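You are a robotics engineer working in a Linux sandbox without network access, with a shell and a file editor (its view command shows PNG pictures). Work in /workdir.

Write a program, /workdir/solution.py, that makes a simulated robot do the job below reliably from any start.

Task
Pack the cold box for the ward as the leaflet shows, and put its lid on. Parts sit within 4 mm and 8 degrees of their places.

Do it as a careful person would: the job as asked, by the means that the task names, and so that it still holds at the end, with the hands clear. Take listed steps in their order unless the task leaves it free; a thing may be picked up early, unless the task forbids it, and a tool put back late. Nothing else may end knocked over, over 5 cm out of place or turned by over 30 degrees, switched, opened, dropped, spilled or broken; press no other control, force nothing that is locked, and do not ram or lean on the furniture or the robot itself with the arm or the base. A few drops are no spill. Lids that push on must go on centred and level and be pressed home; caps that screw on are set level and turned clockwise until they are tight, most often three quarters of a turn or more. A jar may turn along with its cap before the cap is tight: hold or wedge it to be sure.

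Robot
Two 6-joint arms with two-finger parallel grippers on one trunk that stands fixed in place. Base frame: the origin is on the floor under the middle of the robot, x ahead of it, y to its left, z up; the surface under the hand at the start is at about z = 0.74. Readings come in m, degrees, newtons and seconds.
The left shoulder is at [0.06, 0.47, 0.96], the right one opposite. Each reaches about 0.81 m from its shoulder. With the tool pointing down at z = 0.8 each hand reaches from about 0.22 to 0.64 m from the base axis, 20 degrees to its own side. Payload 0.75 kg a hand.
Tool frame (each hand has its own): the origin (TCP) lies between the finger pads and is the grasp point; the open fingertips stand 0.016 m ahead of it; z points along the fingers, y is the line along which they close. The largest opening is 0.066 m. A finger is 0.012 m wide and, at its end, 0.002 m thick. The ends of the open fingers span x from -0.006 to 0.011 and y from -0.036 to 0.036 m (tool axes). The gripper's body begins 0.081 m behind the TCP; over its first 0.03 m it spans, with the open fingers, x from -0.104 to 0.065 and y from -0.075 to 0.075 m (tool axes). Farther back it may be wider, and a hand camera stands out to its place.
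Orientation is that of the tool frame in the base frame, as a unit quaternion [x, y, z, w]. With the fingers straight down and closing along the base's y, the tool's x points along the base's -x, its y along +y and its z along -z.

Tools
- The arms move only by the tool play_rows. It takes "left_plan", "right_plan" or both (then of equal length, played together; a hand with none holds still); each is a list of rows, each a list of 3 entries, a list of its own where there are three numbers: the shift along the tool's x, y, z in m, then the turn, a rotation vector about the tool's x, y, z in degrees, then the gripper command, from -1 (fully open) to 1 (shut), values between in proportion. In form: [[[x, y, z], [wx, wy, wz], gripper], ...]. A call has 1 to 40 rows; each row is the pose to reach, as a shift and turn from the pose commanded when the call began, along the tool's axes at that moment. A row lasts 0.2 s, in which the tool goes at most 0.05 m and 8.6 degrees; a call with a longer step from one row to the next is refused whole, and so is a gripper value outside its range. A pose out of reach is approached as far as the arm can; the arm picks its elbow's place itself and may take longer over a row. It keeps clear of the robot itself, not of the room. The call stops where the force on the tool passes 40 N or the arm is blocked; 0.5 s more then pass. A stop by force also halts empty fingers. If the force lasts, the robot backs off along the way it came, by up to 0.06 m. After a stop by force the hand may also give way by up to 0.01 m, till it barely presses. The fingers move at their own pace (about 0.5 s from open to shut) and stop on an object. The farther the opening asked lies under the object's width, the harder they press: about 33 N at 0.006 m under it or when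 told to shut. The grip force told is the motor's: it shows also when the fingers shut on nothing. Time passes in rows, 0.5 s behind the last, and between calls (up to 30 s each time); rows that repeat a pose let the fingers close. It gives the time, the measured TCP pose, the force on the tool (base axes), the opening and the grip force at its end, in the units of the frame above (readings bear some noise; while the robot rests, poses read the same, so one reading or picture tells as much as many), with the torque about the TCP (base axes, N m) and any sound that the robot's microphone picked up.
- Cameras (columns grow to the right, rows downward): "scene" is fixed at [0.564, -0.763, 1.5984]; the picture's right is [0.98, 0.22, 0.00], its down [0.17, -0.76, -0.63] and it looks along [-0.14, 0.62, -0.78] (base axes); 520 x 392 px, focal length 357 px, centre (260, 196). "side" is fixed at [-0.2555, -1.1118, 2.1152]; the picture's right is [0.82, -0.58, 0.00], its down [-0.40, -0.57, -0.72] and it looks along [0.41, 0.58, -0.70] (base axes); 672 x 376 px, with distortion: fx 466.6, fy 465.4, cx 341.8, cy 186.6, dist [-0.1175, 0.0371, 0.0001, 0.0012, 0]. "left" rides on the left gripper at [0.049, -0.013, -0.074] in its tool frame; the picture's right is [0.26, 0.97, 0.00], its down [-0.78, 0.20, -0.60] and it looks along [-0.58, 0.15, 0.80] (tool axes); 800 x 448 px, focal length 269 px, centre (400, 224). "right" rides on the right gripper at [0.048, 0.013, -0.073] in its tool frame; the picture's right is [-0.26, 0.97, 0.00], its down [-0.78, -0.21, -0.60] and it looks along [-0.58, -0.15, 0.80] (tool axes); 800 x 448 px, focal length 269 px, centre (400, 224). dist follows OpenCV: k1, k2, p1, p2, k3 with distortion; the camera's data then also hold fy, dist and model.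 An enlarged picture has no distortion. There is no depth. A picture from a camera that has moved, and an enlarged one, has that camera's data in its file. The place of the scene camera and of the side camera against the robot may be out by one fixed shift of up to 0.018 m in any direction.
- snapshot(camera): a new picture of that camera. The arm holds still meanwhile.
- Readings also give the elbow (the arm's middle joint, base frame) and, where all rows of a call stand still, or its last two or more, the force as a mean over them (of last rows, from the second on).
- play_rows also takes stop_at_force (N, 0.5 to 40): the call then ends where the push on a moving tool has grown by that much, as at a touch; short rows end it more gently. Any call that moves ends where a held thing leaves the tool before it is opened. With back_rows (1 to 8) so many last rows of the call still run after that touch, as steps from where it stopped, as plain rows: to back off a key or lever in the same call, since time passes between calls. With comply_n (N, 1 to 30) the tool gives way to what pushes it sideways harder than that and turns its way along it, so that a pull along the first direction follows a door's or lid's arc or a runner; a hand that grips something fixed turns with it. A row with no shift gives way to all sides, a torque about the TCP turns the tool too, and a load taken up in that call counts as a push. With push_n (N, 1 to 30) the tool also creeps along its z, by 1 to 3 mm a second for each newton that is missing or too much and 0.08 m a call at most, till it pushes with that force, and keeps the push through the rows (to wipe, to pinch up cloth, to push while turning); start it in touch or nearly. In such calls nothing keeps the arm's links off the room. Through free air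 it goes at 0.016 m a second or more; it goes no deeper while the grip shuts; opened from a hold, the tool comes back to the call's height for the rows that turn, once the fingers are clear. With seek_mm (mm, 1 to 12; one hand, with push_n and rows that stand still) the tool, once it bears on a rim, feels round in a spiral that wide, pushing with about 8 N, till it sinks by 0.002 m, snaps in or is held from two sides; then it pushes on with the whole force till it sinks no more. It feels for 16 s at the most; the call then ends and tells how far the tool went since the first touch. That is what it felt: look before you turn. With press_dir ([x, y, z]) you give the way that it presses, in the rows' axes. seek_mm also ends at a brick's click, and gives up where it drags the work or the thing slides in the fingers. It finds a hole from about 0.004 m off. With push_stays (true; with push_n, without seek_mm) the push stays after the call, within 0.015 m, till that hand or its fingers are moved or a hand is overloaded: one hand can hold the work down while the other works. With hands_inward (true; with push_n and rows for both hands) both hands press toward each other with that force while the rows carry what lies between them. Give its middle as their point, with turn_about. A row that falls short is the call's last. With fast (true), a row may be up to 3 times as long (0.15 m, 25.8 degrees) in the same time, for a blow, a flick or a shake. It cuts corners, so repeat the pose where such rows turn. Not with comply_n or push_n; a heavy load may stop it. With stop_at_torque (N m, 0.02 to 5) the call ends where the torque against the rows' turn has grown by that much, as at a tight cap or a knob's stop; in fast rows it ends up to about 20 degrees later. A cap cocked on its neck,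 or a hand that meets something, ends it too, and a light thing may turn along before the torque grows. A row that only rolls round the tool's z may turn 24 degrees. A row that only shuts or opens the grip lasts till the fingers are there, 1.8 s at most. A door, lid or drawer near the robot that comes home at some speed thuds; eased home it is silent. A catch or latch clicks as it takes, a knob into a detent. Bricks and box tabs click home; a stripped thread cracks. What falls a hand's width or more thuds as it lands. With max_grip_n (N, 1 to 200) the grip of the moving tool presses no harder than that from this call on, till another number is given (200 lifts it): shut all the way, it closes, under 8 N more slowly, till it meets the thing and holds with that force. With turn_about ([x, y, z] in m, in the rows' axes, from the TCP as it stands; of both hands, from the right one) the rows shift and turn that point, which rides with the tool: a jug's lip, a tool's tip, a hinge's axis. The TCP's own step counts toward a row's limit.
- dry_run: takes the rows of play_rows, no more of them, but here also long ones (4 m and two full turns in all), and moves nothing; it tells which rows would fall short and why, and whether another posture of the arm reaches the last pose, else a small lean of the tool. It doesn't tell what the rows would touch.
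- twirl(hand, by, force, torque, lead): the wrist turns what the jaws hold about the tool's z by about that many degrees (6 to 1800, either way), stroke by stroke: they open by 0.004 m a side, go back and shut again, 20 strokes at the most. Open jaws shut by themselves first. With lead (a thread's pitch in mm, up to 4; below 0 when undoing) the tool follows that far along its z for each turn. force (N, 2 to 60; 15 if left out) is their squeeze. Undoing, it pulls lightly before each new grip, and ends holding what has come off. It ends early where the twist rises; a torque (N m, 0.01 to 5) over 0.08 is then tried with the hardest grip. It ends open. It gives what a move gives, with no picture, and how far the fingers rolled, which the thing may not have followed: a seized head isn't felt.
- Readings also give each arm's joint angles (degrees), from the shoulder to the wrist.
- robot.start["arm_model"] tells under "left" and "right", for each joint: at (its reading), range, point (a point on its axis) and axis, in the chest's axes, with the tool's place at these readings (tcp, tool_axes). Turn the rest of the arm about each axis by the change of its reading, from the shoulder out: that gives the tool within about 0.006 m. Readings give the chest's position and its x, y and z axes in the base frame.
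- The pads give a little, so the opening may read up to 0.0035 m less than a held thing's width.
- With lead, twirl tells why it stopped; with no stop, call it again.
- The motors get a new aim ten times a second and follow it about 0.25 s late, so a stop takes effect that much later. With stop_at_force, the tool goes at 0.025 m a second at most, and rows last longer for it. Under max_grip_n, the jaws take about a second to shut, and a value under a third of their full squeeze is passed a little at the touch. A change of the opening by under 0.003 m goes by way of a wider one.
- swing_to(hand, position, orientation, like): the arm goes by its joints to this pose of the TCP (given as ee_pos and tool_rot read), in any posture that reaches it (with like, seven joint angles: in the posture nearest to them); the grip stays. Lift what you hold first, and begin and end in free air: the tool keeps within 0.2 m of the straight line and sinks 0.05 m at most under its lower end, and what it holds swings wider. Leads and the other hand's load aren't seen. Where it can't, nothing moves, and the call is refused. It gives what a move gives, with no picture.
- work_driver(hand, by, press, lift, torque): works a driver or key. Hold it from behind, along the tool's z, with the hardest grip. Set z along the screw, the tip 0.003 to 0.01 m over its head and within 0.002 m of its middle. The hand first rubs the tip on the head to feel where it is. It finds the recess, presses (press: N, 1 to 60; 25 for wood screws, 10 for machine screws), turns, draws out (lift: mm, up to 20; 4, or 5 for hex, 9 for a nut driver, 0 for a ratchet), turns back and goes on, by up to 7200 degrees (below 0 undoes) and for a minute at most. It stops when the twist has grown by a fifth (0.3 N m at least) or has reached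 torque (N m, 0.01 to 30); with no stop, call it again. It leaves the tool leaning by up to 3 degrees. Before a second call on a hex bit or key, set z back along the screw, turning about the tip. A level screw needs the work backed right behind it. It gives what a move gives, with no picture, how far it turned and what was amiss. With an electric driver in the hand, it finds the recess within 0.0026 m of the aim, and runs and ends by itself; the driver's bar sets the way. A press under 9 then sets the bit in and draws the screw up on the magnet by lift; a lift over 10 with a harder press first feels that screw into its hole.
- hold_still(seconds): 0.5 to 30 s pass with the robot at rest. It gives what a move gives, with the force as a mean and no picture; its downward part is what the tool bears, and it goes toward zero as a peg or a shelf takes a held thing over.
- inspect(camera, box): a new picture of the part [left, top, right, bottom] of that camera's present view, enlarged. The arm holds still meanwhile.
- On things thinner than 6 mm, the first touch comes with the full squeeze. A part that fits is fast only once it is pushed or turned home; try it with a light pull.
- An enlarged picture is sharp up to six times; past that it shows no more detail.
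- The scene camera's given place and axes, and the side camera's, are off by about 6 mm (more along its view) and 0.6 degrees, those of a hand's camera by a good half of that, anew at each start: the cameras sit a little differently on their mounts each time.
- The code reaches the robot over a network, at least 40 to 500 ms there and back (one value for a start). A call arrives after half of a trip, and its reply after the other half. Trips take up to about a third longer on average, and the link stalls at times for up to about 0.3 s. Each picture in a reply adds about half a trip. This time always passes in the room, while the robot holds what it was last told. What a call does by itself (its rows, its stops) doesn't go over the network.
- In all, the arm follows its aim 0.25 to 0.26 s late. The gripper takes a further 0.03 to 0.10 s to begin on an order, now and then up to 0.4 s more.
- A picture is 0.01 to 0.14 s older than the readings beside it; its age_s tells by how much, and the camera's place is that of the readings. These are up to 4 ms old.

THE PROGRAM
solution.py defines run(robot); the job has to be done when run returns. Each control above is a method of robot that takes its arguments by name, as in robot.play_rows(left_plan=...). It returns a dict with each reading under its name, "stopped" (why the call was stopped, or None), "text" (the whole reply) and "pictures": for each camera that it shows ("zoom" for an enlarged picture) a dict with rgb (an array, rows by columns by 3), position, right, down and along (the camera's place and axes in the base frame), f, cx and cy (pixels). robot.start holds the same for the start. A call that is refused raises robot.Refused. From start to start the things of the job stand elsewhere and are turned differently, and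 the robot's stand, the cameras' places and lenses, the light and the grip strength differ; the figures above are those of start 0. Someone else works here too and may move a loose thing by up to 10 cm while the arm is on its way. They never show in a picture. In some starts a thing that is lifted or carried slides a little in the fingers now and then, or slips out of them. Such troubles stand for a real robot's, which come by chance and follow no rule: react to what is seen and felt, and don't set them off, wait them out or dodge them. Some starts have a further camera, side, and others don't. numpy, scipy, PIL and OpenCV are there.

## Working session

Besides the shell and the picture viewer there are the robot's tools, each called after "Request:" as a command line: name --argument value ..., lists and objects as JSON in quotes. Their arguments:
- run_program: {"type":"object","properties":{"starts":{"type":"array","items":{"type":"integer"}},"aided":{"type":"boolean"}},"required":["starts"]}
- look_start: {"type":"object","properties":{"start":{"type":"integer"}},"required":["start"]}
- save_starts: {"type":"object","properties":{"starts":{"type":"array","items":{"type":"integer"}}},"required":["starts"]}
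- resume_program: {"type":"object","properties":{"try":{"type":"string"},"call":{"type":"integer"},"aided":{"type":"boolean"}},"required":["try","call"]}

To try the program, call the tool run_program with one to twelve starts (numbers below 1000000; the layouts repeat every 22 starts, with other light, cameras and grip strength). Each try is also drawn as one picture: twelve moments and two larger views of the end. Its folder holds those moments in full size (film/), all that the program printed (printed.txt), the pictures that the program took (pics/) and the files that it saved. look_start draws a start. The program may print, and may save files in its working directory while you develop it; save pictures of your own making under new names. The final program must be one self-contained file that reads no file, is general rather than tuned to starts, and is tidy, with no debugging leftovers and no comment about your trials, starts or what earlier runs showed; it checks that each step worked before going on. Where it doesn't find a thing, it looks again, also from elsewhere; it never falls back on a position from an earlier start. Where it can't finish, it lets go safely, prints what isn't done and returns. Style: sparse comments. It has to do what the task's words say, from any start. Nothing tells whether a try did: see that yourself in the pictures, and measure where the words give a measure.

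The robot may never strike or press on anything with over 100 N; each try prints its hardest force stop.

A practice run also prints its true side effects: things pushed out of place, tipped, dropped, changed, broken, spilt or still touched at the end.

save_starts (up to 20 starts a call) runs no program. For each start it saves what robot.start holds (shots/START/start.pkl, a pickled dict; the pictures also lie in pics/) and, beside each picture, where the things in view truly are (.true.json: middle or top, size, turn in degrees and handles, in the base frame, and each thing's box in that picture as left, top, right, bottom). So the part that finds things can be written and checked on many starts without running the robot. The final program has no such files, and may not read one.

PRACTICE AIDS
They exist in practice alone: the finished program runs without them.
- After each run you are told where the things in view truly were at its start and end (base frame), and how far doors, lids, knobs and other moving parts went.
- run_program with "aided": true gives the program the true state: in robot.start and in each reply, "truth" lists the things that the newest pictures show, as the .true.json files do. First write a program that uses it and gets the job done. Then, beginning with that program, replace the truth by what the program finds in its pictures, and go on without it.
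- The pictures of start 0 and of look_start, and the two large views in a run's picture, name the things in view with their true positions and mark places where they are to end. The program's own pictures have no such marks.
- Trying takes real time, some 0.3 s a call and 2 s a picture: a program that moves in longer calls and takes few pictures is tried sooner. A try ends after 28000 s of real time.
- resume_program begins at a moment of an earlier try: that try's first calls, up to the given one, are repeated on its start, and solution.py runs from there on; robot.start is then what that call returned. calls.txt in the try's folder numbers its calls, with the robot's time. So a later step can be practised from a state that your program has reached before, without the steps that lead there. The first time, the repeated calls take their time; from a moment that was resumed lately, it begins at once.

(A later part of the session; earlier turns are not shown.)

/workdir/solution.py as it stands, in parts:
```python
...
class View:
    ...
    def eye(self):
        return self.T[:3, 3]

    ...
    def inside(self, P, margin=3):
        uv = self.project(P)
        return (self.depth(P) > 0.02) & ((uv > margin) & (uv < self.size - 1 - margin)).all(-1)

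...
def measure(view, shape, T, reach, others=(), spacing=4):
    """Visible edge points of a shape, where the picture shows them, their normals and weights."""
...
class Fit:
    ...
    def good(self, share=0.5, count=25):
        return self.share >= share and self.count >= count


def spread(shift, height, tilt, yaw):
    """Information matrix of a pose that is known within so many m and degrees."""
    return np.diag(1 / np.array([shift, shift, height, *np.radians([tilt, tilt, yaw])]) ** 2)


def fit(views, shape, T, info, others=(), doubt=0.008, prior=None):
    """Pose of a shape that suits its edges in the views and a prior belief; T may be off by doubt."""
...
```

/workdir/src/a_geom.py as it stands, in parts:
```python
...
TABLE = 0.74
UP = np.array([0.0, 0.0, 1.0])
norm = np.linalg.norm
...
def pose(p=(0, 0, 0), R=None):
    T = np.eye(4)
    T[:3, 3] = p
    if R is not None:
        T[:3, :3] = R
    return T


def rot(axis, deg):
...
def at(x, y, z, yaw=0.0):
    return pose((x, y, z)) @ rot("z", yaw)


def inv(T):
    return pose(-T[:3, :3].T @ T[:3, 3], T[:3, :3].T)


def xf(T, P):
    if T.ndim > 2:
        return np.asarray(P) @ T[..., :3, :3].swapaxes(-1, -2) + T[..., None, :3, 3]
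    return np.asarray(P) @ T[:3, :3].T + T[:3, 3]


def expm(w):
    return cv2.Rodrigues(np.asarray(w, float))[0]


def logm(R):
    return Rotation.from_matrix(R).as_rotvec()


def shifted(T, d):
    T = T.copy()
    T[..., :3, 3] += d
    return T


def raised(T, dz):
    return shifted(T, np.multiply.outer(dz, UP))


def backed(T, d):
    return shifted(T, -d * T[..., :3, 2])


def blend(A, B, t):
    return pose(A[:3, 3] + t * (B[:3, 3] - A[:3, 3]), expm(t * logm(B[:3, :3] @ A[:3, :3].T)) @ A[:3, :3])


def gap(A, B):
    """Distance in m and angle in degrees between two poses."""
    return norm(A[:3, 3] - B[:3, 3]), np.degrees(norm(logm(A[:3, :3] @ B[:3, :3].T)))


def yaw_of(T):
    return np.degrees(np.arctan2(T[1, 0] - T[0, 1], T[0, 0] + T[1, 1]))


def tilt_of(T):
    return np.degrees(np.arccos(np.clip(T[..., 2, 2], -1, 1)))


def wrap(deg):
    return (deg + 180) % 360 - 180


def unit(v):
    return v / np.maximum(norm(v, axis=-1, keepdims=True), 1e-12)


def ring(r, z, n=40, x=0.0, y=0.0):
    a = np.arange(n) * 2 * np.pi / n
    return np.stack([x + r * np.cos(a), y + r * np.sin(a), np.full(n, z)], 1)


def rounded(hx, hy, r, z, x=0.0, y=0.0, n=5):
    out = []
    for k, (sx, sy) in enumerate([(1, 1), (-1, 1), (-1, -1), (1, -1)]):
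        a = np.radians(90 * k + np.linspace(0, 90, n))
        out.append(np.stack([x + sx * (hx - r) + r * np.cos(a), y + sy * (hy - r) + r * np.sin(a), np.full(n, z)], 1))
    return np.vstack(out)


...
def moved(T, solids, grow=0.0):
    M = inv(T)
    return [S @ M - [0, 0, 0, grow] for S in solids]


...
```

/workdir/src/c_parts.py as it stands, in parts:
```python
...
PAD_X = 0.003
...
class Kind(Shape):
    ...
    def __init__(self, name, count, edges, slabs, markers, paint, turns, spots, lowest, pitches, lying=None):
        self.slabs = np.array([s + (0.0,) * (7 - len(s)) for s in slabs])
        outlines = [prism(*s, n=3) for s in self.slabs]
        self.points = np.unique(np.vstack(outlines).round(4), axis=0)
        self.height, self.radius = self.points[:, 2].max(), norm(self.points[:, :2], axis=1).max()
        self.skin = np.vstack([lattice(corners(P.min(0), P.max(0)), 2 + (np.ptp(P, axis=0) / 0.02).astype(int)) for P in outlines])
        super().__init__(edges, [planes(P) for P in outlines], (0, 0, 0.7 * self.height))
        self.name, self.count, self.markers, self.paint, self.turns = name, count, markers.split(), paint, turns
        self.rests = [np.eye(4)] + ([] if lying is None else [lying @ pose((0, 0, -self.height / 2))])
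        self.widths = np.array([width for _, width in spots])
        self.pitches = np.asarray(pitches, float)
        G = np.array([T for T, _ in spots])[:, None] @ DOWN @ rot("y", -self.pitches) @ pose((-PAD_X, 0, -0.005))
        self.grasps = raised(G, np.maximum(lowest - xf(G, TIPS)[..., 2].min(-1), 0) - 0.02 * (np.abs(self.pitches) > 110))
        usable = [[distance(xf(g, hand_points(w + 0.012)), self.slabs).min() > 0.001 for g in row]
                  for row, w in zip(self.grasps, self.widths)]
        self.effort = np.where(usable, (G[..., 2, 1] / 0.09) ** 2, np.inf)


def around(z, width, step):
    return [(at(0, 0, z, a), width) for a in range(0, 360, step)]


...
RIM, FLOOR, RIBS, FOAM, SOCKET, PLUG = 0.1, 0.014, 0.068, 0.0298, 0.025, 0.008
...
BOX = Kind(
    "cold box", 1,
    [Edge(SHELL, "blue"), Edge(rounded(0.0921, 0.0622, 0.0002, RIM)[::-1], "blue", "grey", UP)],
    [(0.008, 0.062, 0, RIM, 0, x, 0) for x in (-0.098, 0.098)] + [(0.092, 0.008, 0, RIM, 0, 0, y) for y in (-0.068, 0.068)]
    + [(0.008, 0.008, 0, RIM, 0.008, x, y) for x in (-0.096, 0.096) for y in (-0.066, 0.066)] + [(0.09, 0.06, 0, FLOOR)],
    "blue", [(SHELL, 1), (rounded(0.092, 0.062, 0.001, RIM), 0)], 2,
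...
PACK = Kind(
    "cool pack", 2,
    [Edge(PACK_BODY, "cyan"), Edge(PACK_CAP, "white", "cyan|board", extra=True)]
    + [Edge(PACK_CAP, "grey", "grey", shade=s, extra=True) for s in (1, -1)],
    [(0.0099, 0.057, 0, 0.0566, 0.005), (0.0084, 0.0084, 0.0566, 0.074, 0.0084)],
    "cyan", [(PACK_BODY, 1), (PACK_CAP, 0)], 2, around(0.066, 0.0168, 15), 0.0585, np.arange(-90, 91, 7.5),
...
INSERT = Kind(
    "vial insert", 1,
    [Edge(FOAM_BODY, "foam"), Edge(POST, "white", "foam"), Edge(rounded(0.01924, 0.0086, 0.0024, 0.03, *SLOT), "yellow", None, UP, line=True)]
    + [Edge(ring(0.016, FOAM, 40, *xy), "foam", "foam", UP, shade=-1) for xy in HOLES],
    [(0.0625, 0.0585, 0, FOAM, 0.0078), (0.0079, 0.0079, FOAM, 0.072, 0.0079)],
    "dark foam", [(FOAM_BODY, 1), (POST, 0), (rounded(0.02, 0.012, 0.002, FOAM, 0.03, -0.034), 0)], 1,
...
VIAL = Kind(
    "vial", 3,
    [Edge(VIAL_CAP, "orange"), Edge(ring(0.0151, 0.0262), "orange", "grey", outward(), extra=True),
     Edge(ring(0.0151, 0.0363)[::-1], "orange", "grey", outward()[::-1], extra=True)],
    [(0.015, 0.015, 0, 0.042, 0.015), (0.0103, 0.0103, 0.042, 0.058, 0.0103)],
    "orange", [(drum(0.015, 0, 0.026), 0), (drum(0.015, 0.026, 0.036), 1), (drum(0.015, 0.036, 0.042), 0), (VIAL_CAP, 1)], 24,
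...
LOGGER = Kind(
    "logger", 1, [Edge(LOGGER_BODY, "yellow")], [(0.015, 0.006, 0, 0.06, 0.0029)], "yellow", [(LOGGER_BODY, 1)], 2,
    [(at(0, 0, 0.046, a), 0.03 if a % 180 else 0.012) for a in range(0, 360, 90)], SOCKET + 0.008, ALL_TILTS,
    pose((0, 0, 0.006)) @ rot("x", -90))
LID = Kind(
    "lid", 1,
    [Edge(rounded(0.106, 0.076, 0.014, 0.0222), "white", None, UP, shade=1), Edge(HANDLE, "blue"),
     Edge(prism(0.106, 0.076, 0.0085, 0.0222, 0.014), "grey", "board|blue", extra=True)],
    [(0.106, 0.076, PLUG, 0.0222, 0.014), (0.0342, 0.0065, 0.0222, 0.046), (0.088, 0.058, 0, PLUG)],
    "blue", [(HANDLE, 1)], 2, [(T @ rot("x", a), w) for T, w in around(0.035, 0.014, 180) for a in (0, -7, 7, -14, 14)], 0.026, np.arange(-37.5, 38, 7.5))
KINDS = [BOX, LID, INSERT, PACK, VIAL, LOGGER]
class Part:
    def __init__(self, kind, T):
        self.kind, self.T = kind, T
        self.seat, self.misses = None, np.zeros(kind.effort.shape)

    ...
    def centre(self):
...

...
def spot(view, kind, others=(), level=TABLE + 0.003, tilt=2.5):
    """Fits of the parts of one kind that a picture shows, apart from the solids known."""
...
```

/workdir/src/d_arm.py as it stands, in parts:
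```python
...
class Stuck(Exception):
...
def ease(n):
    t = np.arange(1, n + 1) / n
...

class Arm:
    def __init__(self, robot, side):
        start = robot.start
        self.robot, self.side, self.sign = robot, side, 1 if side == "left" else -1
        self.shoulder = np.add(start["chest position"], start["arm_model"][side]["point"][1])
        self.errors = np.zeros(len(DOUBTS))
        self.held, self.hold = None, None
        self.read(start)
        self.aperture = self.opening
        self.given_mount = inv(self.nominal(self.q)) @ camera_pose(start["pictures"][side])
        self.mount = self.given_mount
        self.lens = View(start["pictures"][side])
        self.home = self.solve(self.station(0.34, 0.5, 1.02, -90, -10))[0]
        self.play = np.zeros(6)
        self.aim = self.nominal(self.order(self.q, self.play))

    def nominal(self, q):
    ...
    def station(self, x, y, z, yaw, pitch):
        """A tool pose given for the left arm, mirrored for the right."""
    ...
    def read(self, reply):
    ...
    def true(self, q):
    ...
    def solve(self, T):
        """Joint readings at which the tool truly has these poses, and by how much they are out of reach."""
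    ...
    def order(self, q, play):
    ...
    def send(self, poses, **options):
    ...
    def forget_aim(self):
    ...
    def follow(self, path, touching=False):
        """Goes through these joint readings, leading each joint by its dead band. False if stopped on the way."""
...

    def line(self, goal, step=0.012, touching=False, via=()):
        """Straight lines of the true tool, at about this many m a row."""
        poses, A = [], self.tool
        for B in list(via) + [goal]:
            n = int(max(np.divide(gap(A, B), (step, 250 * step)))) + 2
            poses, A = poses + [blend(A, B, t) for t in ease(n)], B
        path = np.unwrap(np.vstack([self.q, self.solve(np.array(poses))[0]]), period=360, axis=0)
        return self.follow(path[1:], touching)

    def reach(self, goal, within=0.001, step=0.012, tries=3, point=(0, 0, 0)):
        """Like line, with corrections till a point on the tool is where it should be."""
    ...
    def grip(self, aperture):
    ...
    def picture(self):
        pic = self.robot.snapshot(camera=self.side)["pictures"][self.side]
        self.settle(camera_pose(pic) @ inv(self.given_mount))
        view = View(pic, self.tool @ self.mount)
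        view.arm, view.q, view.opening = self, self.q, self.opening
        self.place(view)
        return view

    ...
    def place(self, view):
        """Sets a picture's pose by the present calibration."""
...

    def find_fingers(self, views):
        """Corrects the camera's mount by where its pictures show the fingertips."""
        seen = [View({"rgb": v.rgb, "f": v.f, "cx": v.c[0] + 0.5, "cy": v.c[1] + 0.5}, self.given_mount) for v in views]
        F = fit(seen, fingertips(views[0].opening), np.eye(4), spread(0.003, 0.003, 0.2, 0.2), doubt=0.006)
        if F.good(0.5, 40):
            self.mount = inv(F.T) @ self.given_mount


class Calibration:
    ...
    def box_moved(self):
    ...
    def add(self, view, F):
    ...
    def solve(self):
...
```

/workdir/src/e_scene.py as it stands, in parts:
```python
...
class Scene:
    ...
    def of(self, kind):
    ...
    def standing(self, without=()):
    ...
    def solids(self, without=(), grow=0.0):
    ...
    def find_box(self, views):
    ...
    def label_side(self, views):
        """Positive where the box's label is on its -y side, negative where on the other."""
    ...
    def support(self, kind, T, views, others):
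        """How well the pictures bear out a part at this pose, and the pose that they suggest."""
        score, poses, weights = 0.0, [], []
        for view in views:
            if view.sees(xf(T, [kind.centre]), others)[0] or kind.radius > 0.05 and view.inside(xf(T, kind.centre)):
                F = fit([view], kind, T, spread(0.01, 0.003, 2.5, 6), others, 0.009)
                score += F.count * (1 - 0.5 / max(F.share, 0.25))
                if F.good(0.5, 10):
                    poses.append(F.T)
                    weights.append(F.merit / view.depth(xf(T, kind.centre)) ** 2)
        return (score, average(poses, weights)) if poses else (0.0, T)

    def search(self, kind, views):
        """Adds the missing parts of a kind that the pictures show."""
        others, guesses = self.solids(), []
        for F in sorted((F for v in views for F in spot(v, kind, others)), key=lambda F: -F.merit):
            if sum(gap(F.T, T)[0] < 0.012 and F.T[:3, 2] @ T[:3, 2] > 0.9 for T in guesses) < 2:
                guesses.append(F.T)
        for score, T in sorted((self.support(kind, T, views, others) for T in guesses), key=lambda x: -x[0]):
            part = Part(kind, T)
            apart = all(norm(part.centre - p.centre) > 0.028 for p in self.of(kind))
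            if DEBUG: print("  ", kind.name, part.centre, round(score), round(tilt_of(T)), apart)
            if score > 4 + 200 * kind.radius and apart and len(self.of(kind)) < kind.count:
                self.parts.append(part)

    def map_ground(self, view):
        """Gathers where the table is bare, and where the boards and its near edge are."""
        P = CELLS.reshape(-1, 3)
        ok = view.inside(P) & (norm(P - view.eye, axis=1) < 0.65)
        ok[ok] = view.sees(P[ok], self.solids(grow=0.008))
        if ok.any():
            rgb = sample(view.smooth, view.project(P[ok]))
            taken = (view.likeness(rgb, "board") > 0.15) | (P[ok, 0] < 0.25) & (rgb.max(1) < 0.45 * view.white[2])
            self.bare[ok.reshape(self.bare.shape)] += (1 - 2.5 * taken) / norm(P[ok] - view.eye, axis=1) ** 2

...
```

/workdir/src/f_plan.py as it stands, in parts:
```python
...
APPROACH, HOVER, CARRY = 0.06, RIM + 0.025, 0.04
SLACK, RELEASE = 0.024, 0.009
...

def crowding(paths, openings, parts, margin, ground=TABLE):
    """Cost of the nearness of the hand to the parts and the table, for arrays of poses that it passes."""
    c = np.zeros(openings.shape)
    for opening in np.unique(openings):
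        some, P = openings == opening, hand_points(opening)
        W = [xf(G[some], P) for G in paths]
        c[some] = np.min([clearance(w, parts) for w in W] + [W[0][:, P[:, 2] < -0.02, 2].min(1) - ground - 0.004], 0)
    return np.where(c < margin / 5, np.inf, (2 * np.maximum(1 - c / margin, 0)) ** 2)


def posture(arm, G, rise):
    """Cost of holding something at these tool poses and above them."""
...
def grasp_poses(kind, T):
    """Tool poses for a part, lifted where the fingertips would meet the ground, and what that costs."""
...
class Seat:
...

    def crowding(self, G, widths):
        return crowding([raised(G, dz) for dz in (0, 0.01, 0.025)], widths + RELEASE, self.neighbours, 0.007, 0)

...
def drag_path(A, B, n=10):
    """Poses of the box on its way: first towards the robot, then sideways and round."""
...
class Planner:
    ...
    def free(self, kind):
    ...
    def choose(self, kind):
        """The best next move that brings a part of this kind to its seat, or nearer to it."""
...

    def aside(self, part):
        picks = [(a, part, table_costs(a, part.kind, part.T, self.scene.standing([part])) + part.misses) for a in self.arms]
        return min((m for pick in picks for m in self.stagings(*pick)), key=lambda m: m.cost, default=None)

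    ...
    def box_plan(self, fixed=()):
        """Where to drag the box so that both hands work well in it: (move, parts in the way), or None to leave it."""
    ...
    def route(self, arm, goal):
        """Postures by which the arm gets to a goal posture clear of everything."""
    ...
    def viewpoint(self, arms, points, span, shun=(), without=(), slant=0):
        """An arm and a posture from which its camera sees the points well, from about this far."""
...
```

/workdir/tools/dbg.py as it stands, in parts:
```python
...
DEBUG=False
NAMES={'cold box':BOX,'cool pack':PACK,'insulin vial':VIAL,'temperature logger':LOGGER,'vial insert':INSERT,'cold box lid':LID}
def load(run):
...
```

```bash
cd /workdir && python3 - <<'E'
s=open('/workdir/src/a_geom.py').read()
s=s.replace('''def ring(''','''def turned(T, point, a, b):
    """A pose turned about one of its own points, so that its direction a comes to lie along b."""
    a = T[:3, :3] @ a
    R = expm(unit(np.cross(a, b)) * np.arccos(np.clip(a @ b, -1, 1))) @ T[:3, :3]
    return pose(xf(T, point) - R @ point, R)


def ring(''',1)
open('/workdir/src/a_geom.py','w').write(s)

s=open('/workdir/src/c_parts.py').read()
s=s.replace('''        self.pitches = np.asarray(pitches, float)
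''','''        self.pitches, self.round = np.asarray(pitches, float), len(spots) > 16
''')
s=s.replace('''def around(z''','''    def levelled(self, T):
        """The nearest pose in which the part rests on level ground."""
        up = T[2, :3]
        down = unit(up * [1, 1, 0]) if self.turns > 2 and abs(up[2]) < 0.7 else np.sign(up) * (np.abs(up) == np.abs(up).max())
        return turned(T, self.centre, down, UP)

    def squared(self, hold, point):
        """A pose in the hand after the pads have centred the part at this point of it."""
        across = hold[1, :3]
        hold = turned(hold, point, unit(across * [1, 1, 0] if self.round else np.rint(across * [1, 1, 0])), np.array([0.0, 1, 0]))
        return shifted(hold, xf(hold, point) * [0, -1, 0])


def around(z''').replace("np.inf)\n\n\n    def levelled","np.inf)\n\n    def levelled")
s=s.replace("self.seat, self.misses = None, np.zeros(kind.effort.shape)","self.seat, self.seen, self.misses = None, None, np.zeros(kind.effort.shape)")
open('/workdir/src/c_parts.py','w').write(s)

s=open('/workdir/src/d_arm.py').read()
s=s.replace('''        path = np.unwrap(np.vstack([self.q, self.solve(np.array(poses))[0]]), period=360, axis=0)
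        return self.follow(path[1:], touching)
''','''        return self.trace(np.array(poses), touching)

    def trace(self, poses, touching=False):
        return self.follow(np.unwrap(np.vstack([self.q, self.solve(poses)[0]]), period=360, axis=0)[1:], touching)

    def relax(self):
        """Takes the command back to where the arm has come to rest, so that it no longer presses."""
        A, B = self.aim, self.nominal(self.order(self.q, 0))
        n = int(max(np.divide(gap(A, B), (0.01, 4)))) + 1
        self.send([blend(A, B, t) for t in ease(n)])
        self.forget_aim()

    def press(self, force, seconds, **options):
        down = inv(self.nominal(self.q))[:3, :3] @ -UP
        return self.send([self.aim] * int(5 * seconds), push_n=force, press_dir=down.tolist(), **options)
''')
s=s.replace('''    def line(self, goal, step=0.012, touching=False, via=()):
        """Straight lines of the true tool, at about this many m a row."""
        poses, A = [], self.tool
        for B in list(via) + [goal]:
            n = int(max(np.divide(gap(A, B), (step, 250 * step)))) + 2
            poses, A = poses + [blend(A, B, t) for t in ease(n)], B
        return self.trace(np.array(poses), touching)
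''','''    def line(self, goal, step=0.012, touching=False):
        """A straight line of the true tool, at about this many m a row."""
        n = int(max(np.divide(gap(self.tool, goal), (step, 250 * step)))) + 2
        return self.trace(np.array([blend(self.tool, goal, t) for t in ease(n)]), touching)
''')
s=s.replace("self.held, self.hold = None, None","self.held = self.hold = self.first_hold = self.pinch = None")
s=s.replace('''    def find_fingers(''','''    def see_load(self, view, others):
        """Measures how the held part sits in the hand; False if the picture does not show it there."""
        kind, tool = self.held.kind, self.true(view.q)
        T = tool @ self.hold
        axes = np.array([np.cross(tool[:3, 1], T[:3, 2]), tool[:3, 1], T[:3, 2]])
        lever = np.kron(np.eye(2), axes)
        lever[:3, 3:] = np.cross(xf(T, self.pinch) - xf(T, kind.centre), axes)
        for slide, swing, doubt in ((0.002, 1.5, 0.005), (0.008, 12, 0.014)):
            doubts = [slide, 0.0006, slide, *np.radians([0.8, swing, 2 * swing if kind.round else 0.8])]
            F = fit([view], kind, T, lever.T @ np.diag(1 / np.square(doubts)) @ lever, others, doubt, tool @ self.first_hold)
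            if DEBUG: DEBUG("load", self, view, F)
            if F.good(0.7, 30):
                self.hold = inv(tool) @ F.T
                if slide > 0.002:
                    self.first_hold = self.hold
                return True
        return False

    def find_fingers(''')
open('/workdir/src/d_arm.py','w').write(s)

s=open('/workdir/src/e_scene.py').read()
s=s.replace('''            if DEBUG: print("  ", kind.name, part.centre, round(score), round(tilt_of(T)), apart)
''','')
s=s.replace('''    def map_ground(''','''    def put_box(self, T):
        self.box.T = T
        for part in self.parts:
            if part.seat is not None:
                part.T = T @ part.seat.T

    def see_box(self, view, loads, doubt):
        """Refits the box, also if it has been moved, and learns from it."""
        others, old = self.solids([self.box]) + loads, BOX.levelled(self.box.T)
        old[2, 3] = TABLE
        F = fit([view], BOX, old, spread(doubt, 0.006, 1.5, 200 * doubt), others, doubt)
        if not F.good(0.7, 60) and len(measure(view, BOX, old, 3, others)[0]) > 80:
            F = max(spot(view, BOX, loads, TABLE) + [F], key=lambda F: F.merit)
            F.T = F.T @ rot("z", 180 * (F.T[:3, 0] @ old[:3, 0] < 0))
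        if DEBUG: DEBUG("box", view.arm, view, F)
        if F.good(0.7, 60):
            if gap(F.T, old)[0] > 0.02:
                self.calibration.box_moved()
            relative = inv(view.T) @ F.T
            if F.count > 120:
                self.calibration.add(view, F)
                view.arm.place(view)
            self.put_box(view.T @ relative)
            self.box.seen = view

    def see_part(self, part, view, loads):
        kind, others = part.kind, self.solids([part]) + loads
        tilt = 3 if kind.radius > 0.05 else 1.2
        F = fit([view], kind, part.T, spread(0.008, 0.004, tilt, 8), others, 0.011, kind.levelled(part.T))
        if DEBUG: DEBUG("part", view.arm, view, F, part)
        if F.good(0.65, 12 + 300 * kind.radius):
            part.T, part.seen = F.T, view

    def update(self, view, doubt=0.012):
        """Brings the box and the loose parts near a camera up to date."""
        loads = [S for a in self.arms if a.held for S in moved(a.tool @ a.hold, a.held.kind.solids, 0.004)]
        loads += [S for a in self.arms if a is not view.arm for S in a.solids(0.01)]
        if norm(self.box.centre - view.eye) < 0.45:
            self.see_box(view, loads, doubt)
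        for part in sorted(self.standing([self.box]), key=lambda p: norm(p.centre - view.eye)):
            if part.seat is None and norm(part.centre - view.eye) < 0.3 and view.inside(part.centre):
                self.see_part(part, view, loads)
        if not any(a.held for a in self.arms):
            self.map_ground(view)

    def map_ground(''')
open('/workdir/src/e_scene.py','w').write(s)

s=open('/workdir/src/f_plan.py').read()
s=s.replace("def crowding(paths, openings, parts, margin, ground=TABLE):","def crowding(paths, openings, parts, margin, ground=TABLE, least=0.0015):").replace("c < margin / 5","c < least")
s=s.replace("def crowding(self, G, widths):","def crowding(self, G, widths, least=0.0015):").replace("self.neighbours, 0.007, 0)","self.neighbours, 0.007, 0, least)")
s=s.replace('''    def aside(self''','''    def best_seat(self, arm):
        """The free seat that suits a held part as it sits in the hand, and its pose there in the box's frame."""
        kind, best = arm.held.kind, (np.inf, None, None)
        count = 72 if kind.turns > 2 else kind.turns
        for seat in self.free(kind):
            goals = seat.T @ rot("z", np.arange(count) * 360 / count)
            G = goals @ inv(arm.hold)
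            cost = seat.crowding(G, np.full(count, arm.opening + 0.003), -0.002) + posture(arm, self.scene.box.T @ G, seat.rise)
            best = min(best, (cost.min(), seat, goals[cost.argmin()]), key=lambda x: x[0])
        return best[1:]

    def aside(self''')
open('/workdir/src/f_plan.py','w').write(s)
E
cat > src/g_job.py <<'E'


# ---------------------------------------------------------------- the job

SURVEY = [(0.46, 0.2, 1.02, -150, -10), (0.46, 0.2, 1.02, -90, -10), (0.3, 0.22, 1.02, -30, 0), (0.52, 0.3, 1.02, 30, 5)]
RIM_POINTS = rounded(0.1, 0.07, 0.01, RIM + 0.003, n=2)


class Job:
    def __init__(self, robot):
        self.arms = [Arm(robot, side) for side in ("left", "right")]
        self.scene = Scene(self.arms)
        self.plan = Planner(self.scene)

    def other(self, arm):
        return self.arms[arm is self.arms[0]]

    def go(self, arm, q, alone=True):
        if alone:
            self.park(self.other(arm))
        for _ in range(3):
            if arm.swing(self.plan.route(arm, q)):
                return
            arm.line(raised(arm.tool, 0.03))
        raise Stuck("the %s arm is blocked" % arm.side)

    def park(self, arm):
        if np.abs(arm.q - arm.home).max() > 5:
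            self.go(arm, arm.home, alone=False)

    def look(self, arm, doubt=0.012):
        view = arm.picture()
        if arm.held is not None and not arm.see_load(view, self.scene.solids()):
            view.lost_load = True
        self.scene.update(view, doubt)
        return view

    def look_at(self, points, span, shun=(), arms=None, doubt=0.012, **options):
        arm, q = self.plan.viewpoint(arms or self.arms, points, span, shun, **options)
        if arm is not None:
            arm.aperture = 0.066
            self.go(arm, q)
            return self.look(arm, doubt)

    # ---- finding things

    def tour(self):
        views = []
        for arm in sorted(self.arms, key=lambda a: -np.abs(a.q - a.home).max()):
            arm.aperture = 0.066
            for q in [arm.solve(arm.station(*s))[0] for s in SURVEY] + [arm.home]:
                self.go(arm, q)
                views.append(arm.picture())
        return views

    def survey(self):
        scene, views = self.scene, self.tour()
        for arm in self.arms:
            arm.find_fingers([v for v in views if v.arm is arm])
        for view in views:
            view.arm.place(view)
        scene.find_box(views)
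        if scene.box is None:
            raise Stuck("the cold box was not found")
        for kind in KINDS[1:]:
            scene.search(kind, views)
        for view in views:
            scene.map_ground(view)
        if scene.label_side(views) < 0:
            scene.put_box(scene.box.T @ rot("z", 180))
        for kind in KINDS[1:]:
            self.find(kind)

    def find(self, kind, near=None, views=()):
        """Looks for missing parts of a kind: in pictures at hand, round a point, then all over the table."""
        scene, views = self.scene, list(views)

        def missing():
            if len(scene.of(kind)) < kind.count and views:
                scene.search(kind, views)
            return len(scene.of(kind)) < kind.count

        points = [] if near is None else [near[:2]] * 3
        points += [(x, y) for y in (0.15, -0.15, 0.45, -0.45) for x in (0.35, 0.62)]
        shun = []
        for x, y in points:
            if not missing():
                return
            area = ring(0.09, TABLE + 0.03, 12, x, y)
            view = self.look_at(area, 0.32, shun if near is not None and len(shun) < 3 else ())
            if view is not None:
                views.append(view)
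                shun.append(unit(view.eye - area.mean(0)))
        if missing():
            raise Stuck("a %s was not found" % kind.name)

    def lose(self, part, views=()):
        self.scene.parts.remove(part)
        self.find(part.kind, part.centre, views)

    def find_box_again(self, doubt):
        box, shun = self.scene.box, []
        for span in (0.3, 0.36, 0.42):
            view = self.look_at(xf(box.T, RIM_POINTS), span, shun, doubt=doubt, slant=20)
            if view is not None and box.seen is view:
                return
            shun += [] if view is None else [unit(view.eye - box.centre)]
        raise Stuck("the cold box is no longer to be seen")

    # ---- taking and leaving

    def take(self, move):
        """Grips a part; False if it is not where it was, or the grip fails."""
        arm, part, kind = move.arm, move.part, move.part.kind
        planned = part.T
        arm.aperture = min(move.width + SLACK, 0.066)
        self.go(arm, arm.solve(backed(grasp_poses(kind, part.T)[0][move.index], APPROACH))[0])
        view = self.look(arm)
        if part.seen is not view:
            part.misses[move.index] += 1
            self.find_box_again(0.03) if kind is BOX else self.lose(part, [view])
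            return False
        if max(np.divide(gap(planned, part.T), (0.015, 12))) > 1:
            return False
        G = grasp_poses(kind, part.T)[0][move.index]
        arrived = arm.line(backed(G, 0.035)) and arm.reach(G, 0.0015, 0.008, 2)
        if DEBUG: DEBUG("grasp", arm, G, part)
        if arrived and gap(arm.tool, G)[0] < 0.007:
            before = arm.tool
            arm.grip(0)
            if -0.006 < arm.opening - move.width < 0.003:
                arm.held, arm.pinch = part, xf(kind.grasps[move.index], (PAD_X, 0, 0.005))
                arm.hold = arm.first_hold = kind.squared(inv(before) @ part.T, arm.pinch)
                return True
            arm.grip(move.width + SLACK)
        part.misses[move.index] += 2
        arm.line(backed(arm.tool, APPROACH))
        return False

    def let_go(self, arm, lift):
        arm.relax()
        part, arm.held = arm.held, None
        part.T = arm.tool @ arm.hold
        arm.grip(arm.opening + 0.003 + RELEASE)
        arm.line(raised(arm.tool, lift), 0.008)

    def set_down(self, arm, target):
        """Leaves the held part on the table."""
        part = arm.held
        tool = lambda dz: raised(target, dz) @ inv(arm.hold)
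        self.go(arm, arm.solve(tool(CARRY))[0])
        self.look(arm)
        arm.line(tool(0.008))
        arm.line(tool(-0.01), 0.004, touching=True)
        if DEBUG: DEBUG("down", arm, target)
        self.let_go(arm, CARRY + 0.02)
        part.T, part.misses = part.kind.levelled(part.T), 0 * part.misses

    def carry_out(self, move):
        arm, part = move.arm, move.part
        if DEBUG: DEBUG("move", move)
        if not np.isfinite(move.cost):
            raise Stuck("the %s cannot be reached" % part.kind.name)
        if not self.take(move):
            return
        try:
            arm.line(raised(arm.tool, CARRY), 0.008)
            self.look(arm)
            if move.target is not None:
                self.set_down(arm, move.target)
            elif not self.seat(arm):
                part.misses[move.index] += 2
                self.set_down(arm, part.T)
        except Slipped:
            part.T, arm.held = arm.tool @ arm.hold, None
            self.lose(part)

    # ---- the box

    def drag(self, move):
        arm, scene = move.arm, self.scene
        if DEBUG: DEBUG("move", move)
        if not self.take(move):
            return False
        start = scene.box.T
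        path = drag_path(start, move.target, 200)[np.rint(199 * ease(int(gap(start, move.target)[0] / 0.01) + 8)).astype(int)]
        try:
            arm.trace(raised(path @ inv(start) @ arm.tool, 0.002), touching=True)
            self.let_go(arm, 0.06)
        except Slipped:
            arm.held = None
            arm.line(raised(arm.tool, 0.06))
        scene.put_box(scene.box.T)
        scene.calibration.box_moved()
        self.find_box_again(0.03)
        return True

    def bring_box(self):
        """Draws the box to where both hands reach into it, after clearing its way."""
        plan, fixed = self.plan, []
        for _ in range(12):
            found = plan.box_plan(fixed)
            if found is None:
                break
            move, in_way = found
            if in_way:
                plan.box_goal, plan.reserved = move.target, [Part(BOX, T) for T in drag_path(self.scene.box.T, move.target)]
                aside = plan.aside(in_way[0])
                plan.box_goal, plan.reserved = None, []
                if aside is None or not np.isfinite(aside.cost):
                    fixed.append(in_way[0])
                else:
                    self.carry_out(aside)
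            else:
                self.drag(move)

    # ---- packing

    def seat(self, arm):
        """Lowers the held part into its seat and leaves it there; False if it is still in the hand."""
        scene, part = self.scene, arm.held
        tool = lambda dz: scene.box.T @ raised(goal, dz) @ inv(arm.hold)
        for _ in range(3):
            seat, goal = self.plan.best_seat(arm)
            if seat is None:
                return False
            self.go(arm, arm.solve(tool(seat.rise))[0])
            sight = self.watcher(arm) if part.kind is LID else lambda: scene.box.seen is not None and self.look(arm) is scene.box.seen
            if sight() and max(np.divide(gap(arm.tool, tool(seat.rise)), (0.015, 10))) < 1:
                break
        else:
            return False

        def miss():
            """Sideways error of the part's foot, and its height over the seat."""
            foot = part.kind.points[part.kind.points[:, 2] == 0]
            off = xf(inv(scene.box.T) @ arm.tool @ arm.hold, foot) - xf(goal, foot)
            if DEBUG: DEBUG("miss", arm, goal)
            return norm(off[:, :2], axis=1).max(), off[:, 2].mean()

        for guide in seat.guides:
            for attempt in range(6):
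                for _ in range(3):
                    arm.line(tool(guide + 0.007), 0.008)
                    sight()
                    if miss()[0] < 0.0025:
                        break
                arm.line(tool(guide - 0.014), 0.004, touching=True)
                if miss()[1] < guide - 0.005:
                    break
                sight()
                miss()
                arm.relax()
            else:
                arm.line(tool(seat.rise))
                return False
        arm.line(tool(-0.008), 0.008, touching=True)
        sight()
        miss()
        if part.kind is LID:
            arm.press(20, 3)
            sight()
            miss()
        self.let_go(arm, seat.rise - 0.035 if part.kind is not LID else 0.05)
        seat.part, part.seat, seat.T = part, seat, goal
        scene.calibration.box_moved()
        scene.put_box(scene.box.T)
        view = self.look(arm)
        scene.see_part(part, view, [])
        if DEBUG: DEBUG("seated", part, view)
        if part.kind is INSERT and part.seen is view:
            shift = inv(scene.box.T) @ part.T
            shift = at(*shift[:2, 3], FLOOR, yaw_of(shift)) @ inv(seat.T)
            for s in self.plan.seats:
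                if s.kind in (INSERT, VIAL, LOGGER):
                    s.T = shift @ s.T
        return True

    def watcher(self, arm):
        """Brings the other hand's camera to where it sees lid and box; gives a function that measures with it."""
        scene, helper = self.scene, self.other(arm)
        side = xf(scene.box.T, np.vstack([rounded(0.109, 0.079, 0.014, z, n=2) for z in (0.01, 0.09, 0.125)]))
        _, q = self.plan.viewpoint([helper], side, 0.27, slant=50)
        helper.aperture = 0.066
        self.go(helper, q, alone=False)

        def sight():
            view = helper.picture()
            view.blockers += arm.solids(0.012)
            T = arm.tool @ arm.hold
            lid = fit([view], LID, T, spread(0.008, 0.008, 1.5, 2), scene.solids(), 0.012)
            box = fit([view], BOX, scene.box.T, spread(0.008, 0.008, 1.5, 2), moved(lid.T, LID.solids, 0.002), 0.012)
            if DEBUG: DEBUG("watch", view, lid, box)
            if not (lid.good(0.6, 80) and box.good(0.6, 60)):
                return False
            arm.hold = inv(arm.tool) @ scene.box.T @ inv(box.T) @ lid.T
            return True
        return sight

    def pack(self, kind):
        for _ in range(7 * kind.count):
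            if not self.plan.free(kind):
                return
            self.carry_out(self.plan.choose(kind))
        if self.plan.free(kind):
            raise Stuck("the %s would not go into its place" % kind.name)


def run(robot):
    job = Job(robot)
    try:
        job.survey()
        job.bring_box()
        for kind in (PACK, INSERT, VIAL, LOGGER, LID):
            job.pack(kind)
        print("The cold box is packed and closed.")
    except Stuck as why:
        print("Stopped:", why)
    for arm in job.arms:
        job.park(arm)
E
cat > dev/rec.py <<'E'


import pickle, time, traceback
LOG, NOTES, REC = [], [], []
NAMES={'cold box':BOX,'cool pack':PACK,'insulin vial':VIAL,'temperature logger':LOGGER,'vial insert':INSERT,'cold box lid':LID}
OUT=open('debug.txt','w')
def say(*a):
    print('%3d'%REC[0].n,*a,file=OUT,flush=True)
def six(D):
    return '[%s mm %s deg]'%(' '.join('%.1f'%x for x in D[:3,3]*1e3),' '.join('%.1f'%x for x in np.degrees(logm(D[:3,:3]))))
def truth_rel(kind,near):
    """true foot of the part nearest to a point, in the box frame"""
    tr=getattr(REC[0],'truth_',None) or []
    b=[t for t in tr if t['name']=='cold box']; c=[t for t in tr if NAMES.get(t['name']) is kind]
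    if not b or not c: return ''
    t=min(c,key=lambda t:norm(np.subtract(t['centre'],near))); B=at(*b[0]['centre'][:2],TABLE,b[0]['yaw'])
    return 'TRUE centre in box %s yaw %d tilt %d'%((xf(inv(B),t['centre'])*1e3).round(0),wrap(t['yaw']-b[0]['yaw']),t['tilt'])
def DEBUG(what,*a):
    job=REC[1] if len(REC)>1 else None
    if what in('load','box','part'):
        arm,view,F=a[:3]; kind=arm.held.kind if what=='load' else BOX if what=='box' else a[3].kind
        NOTES.append(dict(n=REC[0].n,what=what,kind=kind.name,T=F.T,cam=view.T,count=F.count,share=F.share,opening=view.opening,tool=arm.true(view.q)))
        if what=='load': say('   load',F.count,'%.2f'%F.share,'vs first',six(inv(arm.first_hold)@inv(arm.true(view.q))@F.T),'open %.1f'%(view.opening*1e3))
        elif what=='box':
            if F.count: say('   box',F.count,'%.2f'%F.share,six(inv(job.scene.box.T)@F.T))
        elif F.count and norm(a[3].centre-view.eye)<.2: say('   part',kind.name,F.count,'%.2f'%F.share,six(inv(a[3].T)@F.T))
    elif what=='watch':
        view,lid,box=a
        for k,F in((LID,lid),(BOX,box)): NOTES.append(dict(n=REC[0].n,what=what,kind=k.name,T=F.T,cam=view.T,count=F.count,share=F.share,opening=view.opening,tool=view.arm.true(view.q)))
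        say('   watch',lid.count,'%.2f'%lid.share,box.count,'%.2f'%box.share,six(inv(box.T)@lid.T))
    elif what=='move':
        m=a[0];k=m.part.kind
        say('MOVE',k.name,m.arm.side,'at',m.part.centre.round(3),'a%d p%d c%.1f'%(m.index[0],k.pitches[m.index[1]],m.cost),'' if m.target is None else '> %s tilt %d yaw %d'%(m.target[:2,3].round(2),tilt_of(m.target),yaw_of(m.target)),'t=%.0f'%REC[0].t)
    elif what=='grasp': say('  grasp err',six(inv(a[1])@a[0].tool))
    elif what=='down': say('  down',six(inv(a[1])@a[0].tool@a[0].hold))
    elif what=='miss':
        arm,goal=a; T=inv(job.scene.box.T)@arm.tool@arm.hold; D=T@inv(goal); D[:3,3]=T[:3,3]-goal[:3,3]
        say('  miss',six(D),truth_rel(arm.held.kind,xf(arm.tool@arm.hold,(0,0,arm.held.kind.height/2))) if LOG[-1]['call']=='snapshot' else '')
    elif what=='seated':
        p,view=a; T=inv(job.scene.box.T)@p.T; D=T@inv(p.seat.T); D[:3,3]=T[:3,3]-p.seat.T[:3,3]
        say(' SEATED',p.kind.name,p.seen is view,six(D),truth_rel(p.kind,p.centre))
    else: say(what,*a)


class Recorder:
    def __init__(self, robot):
        self.robot, self.start, self.Refused, self.n = robot, robot.start, robot.Refused, 0
        REC.append(self)
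        self.keep("start", {}, robot.start)

    def keep(self, name, args, r):
        d = {k: v for k, v in r.items() if k not in ("pictures",)}
        d["pictures"] = {c: {k: v for k, v in p.items() if k != "rgb"} for c, p in r.get("pictures", {}).items()}
        LOG.append(dict(call=name, n=self.n, args=args, reply=d, wall=time.time()))
        if "t" in r: self.t = r["t"]
        if r.get("truth"): self.truth_ = r["truth"]
        if r.get("stopped"): say("   STOPPED", r["stopped"])
        for l in r.get('text','').split('\n'):
            if any(w in l for w in('sound','heard','click','thud','seek','push')): say('   TEXT',l[:200])

    def __getattr__(self, name):
        f = getattr(self.robot, name)

        def call(**args):
            r = f(**args)
            self.n += 1
            self.keep(name, args, r)
            return r
        return call


real_run, real_init = run, Job.__init__
def init(self, robot):
    real_init(self, robot); REC.append(self)
Job.__init__ = init


def run(robot):
    np.set_printoptions(precision=4, suppress=True, linewidth=170)
    try:
        real_run(Recorder(robot))
    except Exception:
        print(traceback.format_exc()); say(traceback.format_exc())
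    finally:
        print('calls',REC[0].n,'t %.0f'%REC[0].t,'cpu %.0f'%time.process_time())
        pickle.dump(LOG, open("log.pkl", "wb")); pickle.dump(NOTES, open("notes.pkl", "wb"))
E
cat > mk.sh <<'E'
#!/bin/sh
cd /workdir && cat src/*.py dev/rec.py > solution.py && python3 -c "import solution"
E
chmod +x mk.sh; ./mk.sh
```

```text
(no output)
```

Request:
run_program --starts '[0,17]' --aided true

```text
start 0: the program ran to its end; ended at 1328 s after 868 calls; force stops 94, the hardest at 46 N; side effects: none; picture: runs/012_start0/film.png
truly, at the start (base frame, m): cold box middle [0.468, -0.058, 0.79], turned -177.0 degrees; vial insert middle [0.568, 0.215, 0.782], turned -90.0 degrees; insulin vial middle [0.43, 0.161, 0.775], turned 93.0 degrees; insulin vial middle [0.555, 0.117, 0.775], turned 173.0 degrees; insulin vial middle [0.624, 0.361, 0.769], turned -68.0 degrees; temperature logger middle [0.545, 0.071, 0.77], turned 64.0 degrees; cool pack middle [0.505, -0.375, 0.783], turned -90.0 degrees; cool pack middle [0.505, -0.532, 0.777], turned 80.0 degrees; cold box lid middle [0.53, -0.269, 0.769], turned 0.0 degrees; cold dose board middle [0.525, 0.185, 0.749], turned -90.0 degrees; cool pack board middle [0.525, -0.325, 0.743], turned -90.0 degrees
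truly, at the end (base frame, m): cold box middle [0.337, 0.001, 0.79], turned 165.0 degrees; vial insert middle [0.338, -0.001, 0.792], turned 165.0 degrees; insulin vial middle [0.359, -0.039, 0.793], turned 146.0 degrees; cool pack middle [0.263, 0.024, 0.793], turned 165.0 degrees; cool pack middle [0.412, -0.02, 0.793], turned 165.0 degrees; cold box lid middle [0.337, 0.002, 0.855], turned -15.0 degrees; cool pack board middle [0.525, -0.325, 0.743], turned -90.0 degrees
The cold box is packed and closed.
calls 868 t 1328 cpu 69

start 17: the program ran to its end; ended at 499 s after 323 calls; force stops 0; side effects: none; picture: runs/012_start17/film.png
truly, at the start (base frame, m): cold box middle [0.525, 0.024, 0.79], turned -168.0 degrees; vial insert middle [0.506, 0.423, 0.781], turned -127.0 degrees; insulin vial middle [0.315, 0.217, 0.769], turned 19.0 degrees; insulin vial middle [0.546, 0.321, 0.775], turned -54.0 degrees; insulin vial middle [0.593, 0.222, 0.775], turned -59.0 degrees; temperature logger middle [0.409, 0.209, 0.746], turned 108.0 degrees; cool pack middle [0.505, -0.275, 0.783], turned -90.0 degrees; cool pack middle [0.552, -0.407, 0.78], turned 28.0 degrees; cold box lid middle [0.53, -0.169, 0.769], turned 0.0 degrees; cold dose board middle [0.535, 0.305, 0.749], turned -78.0 degrees; cool pack board middle [0.525, -0.225, 0.743], turned -90.0 degrees
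truly, at the end (base frame, m): cold box middle [0.299, -0.027, 0.79], turned -156.0 degrees; vial insert middle [0.506, 0.423, 0.781], turned -127.0 degrees; insulin vial middle [0.315, 0.217, 0.769], turned 19.0 degrees; insulin vial middle [0.546, 0.321, 0.775], turned -54.0 degrees; insulin vial middle [0.593, 0.222, 0.775], turned -59.0 degrees; temperature logger middle [0.409, 0.209, 0.746], turned 108.0 degrees; cool pack middle [0.509, -0.277, 0.756], turned 125.0 degrees; cool pack middle [0.283, -0.034, 0.766], turned -98.0 degrees; cold box lid middle [0.537, -0.15, 0.769], turned -5.0 degrees; cold dose board middle [0.535, 0.305, 0.749], turned -78.0 degrees; cool pack board middle [0.53, -0.223, 0.743], turned -90.0 degrees
Stopped: the cool pack would not go into its place
calls 323 t 499 cpu 36
```

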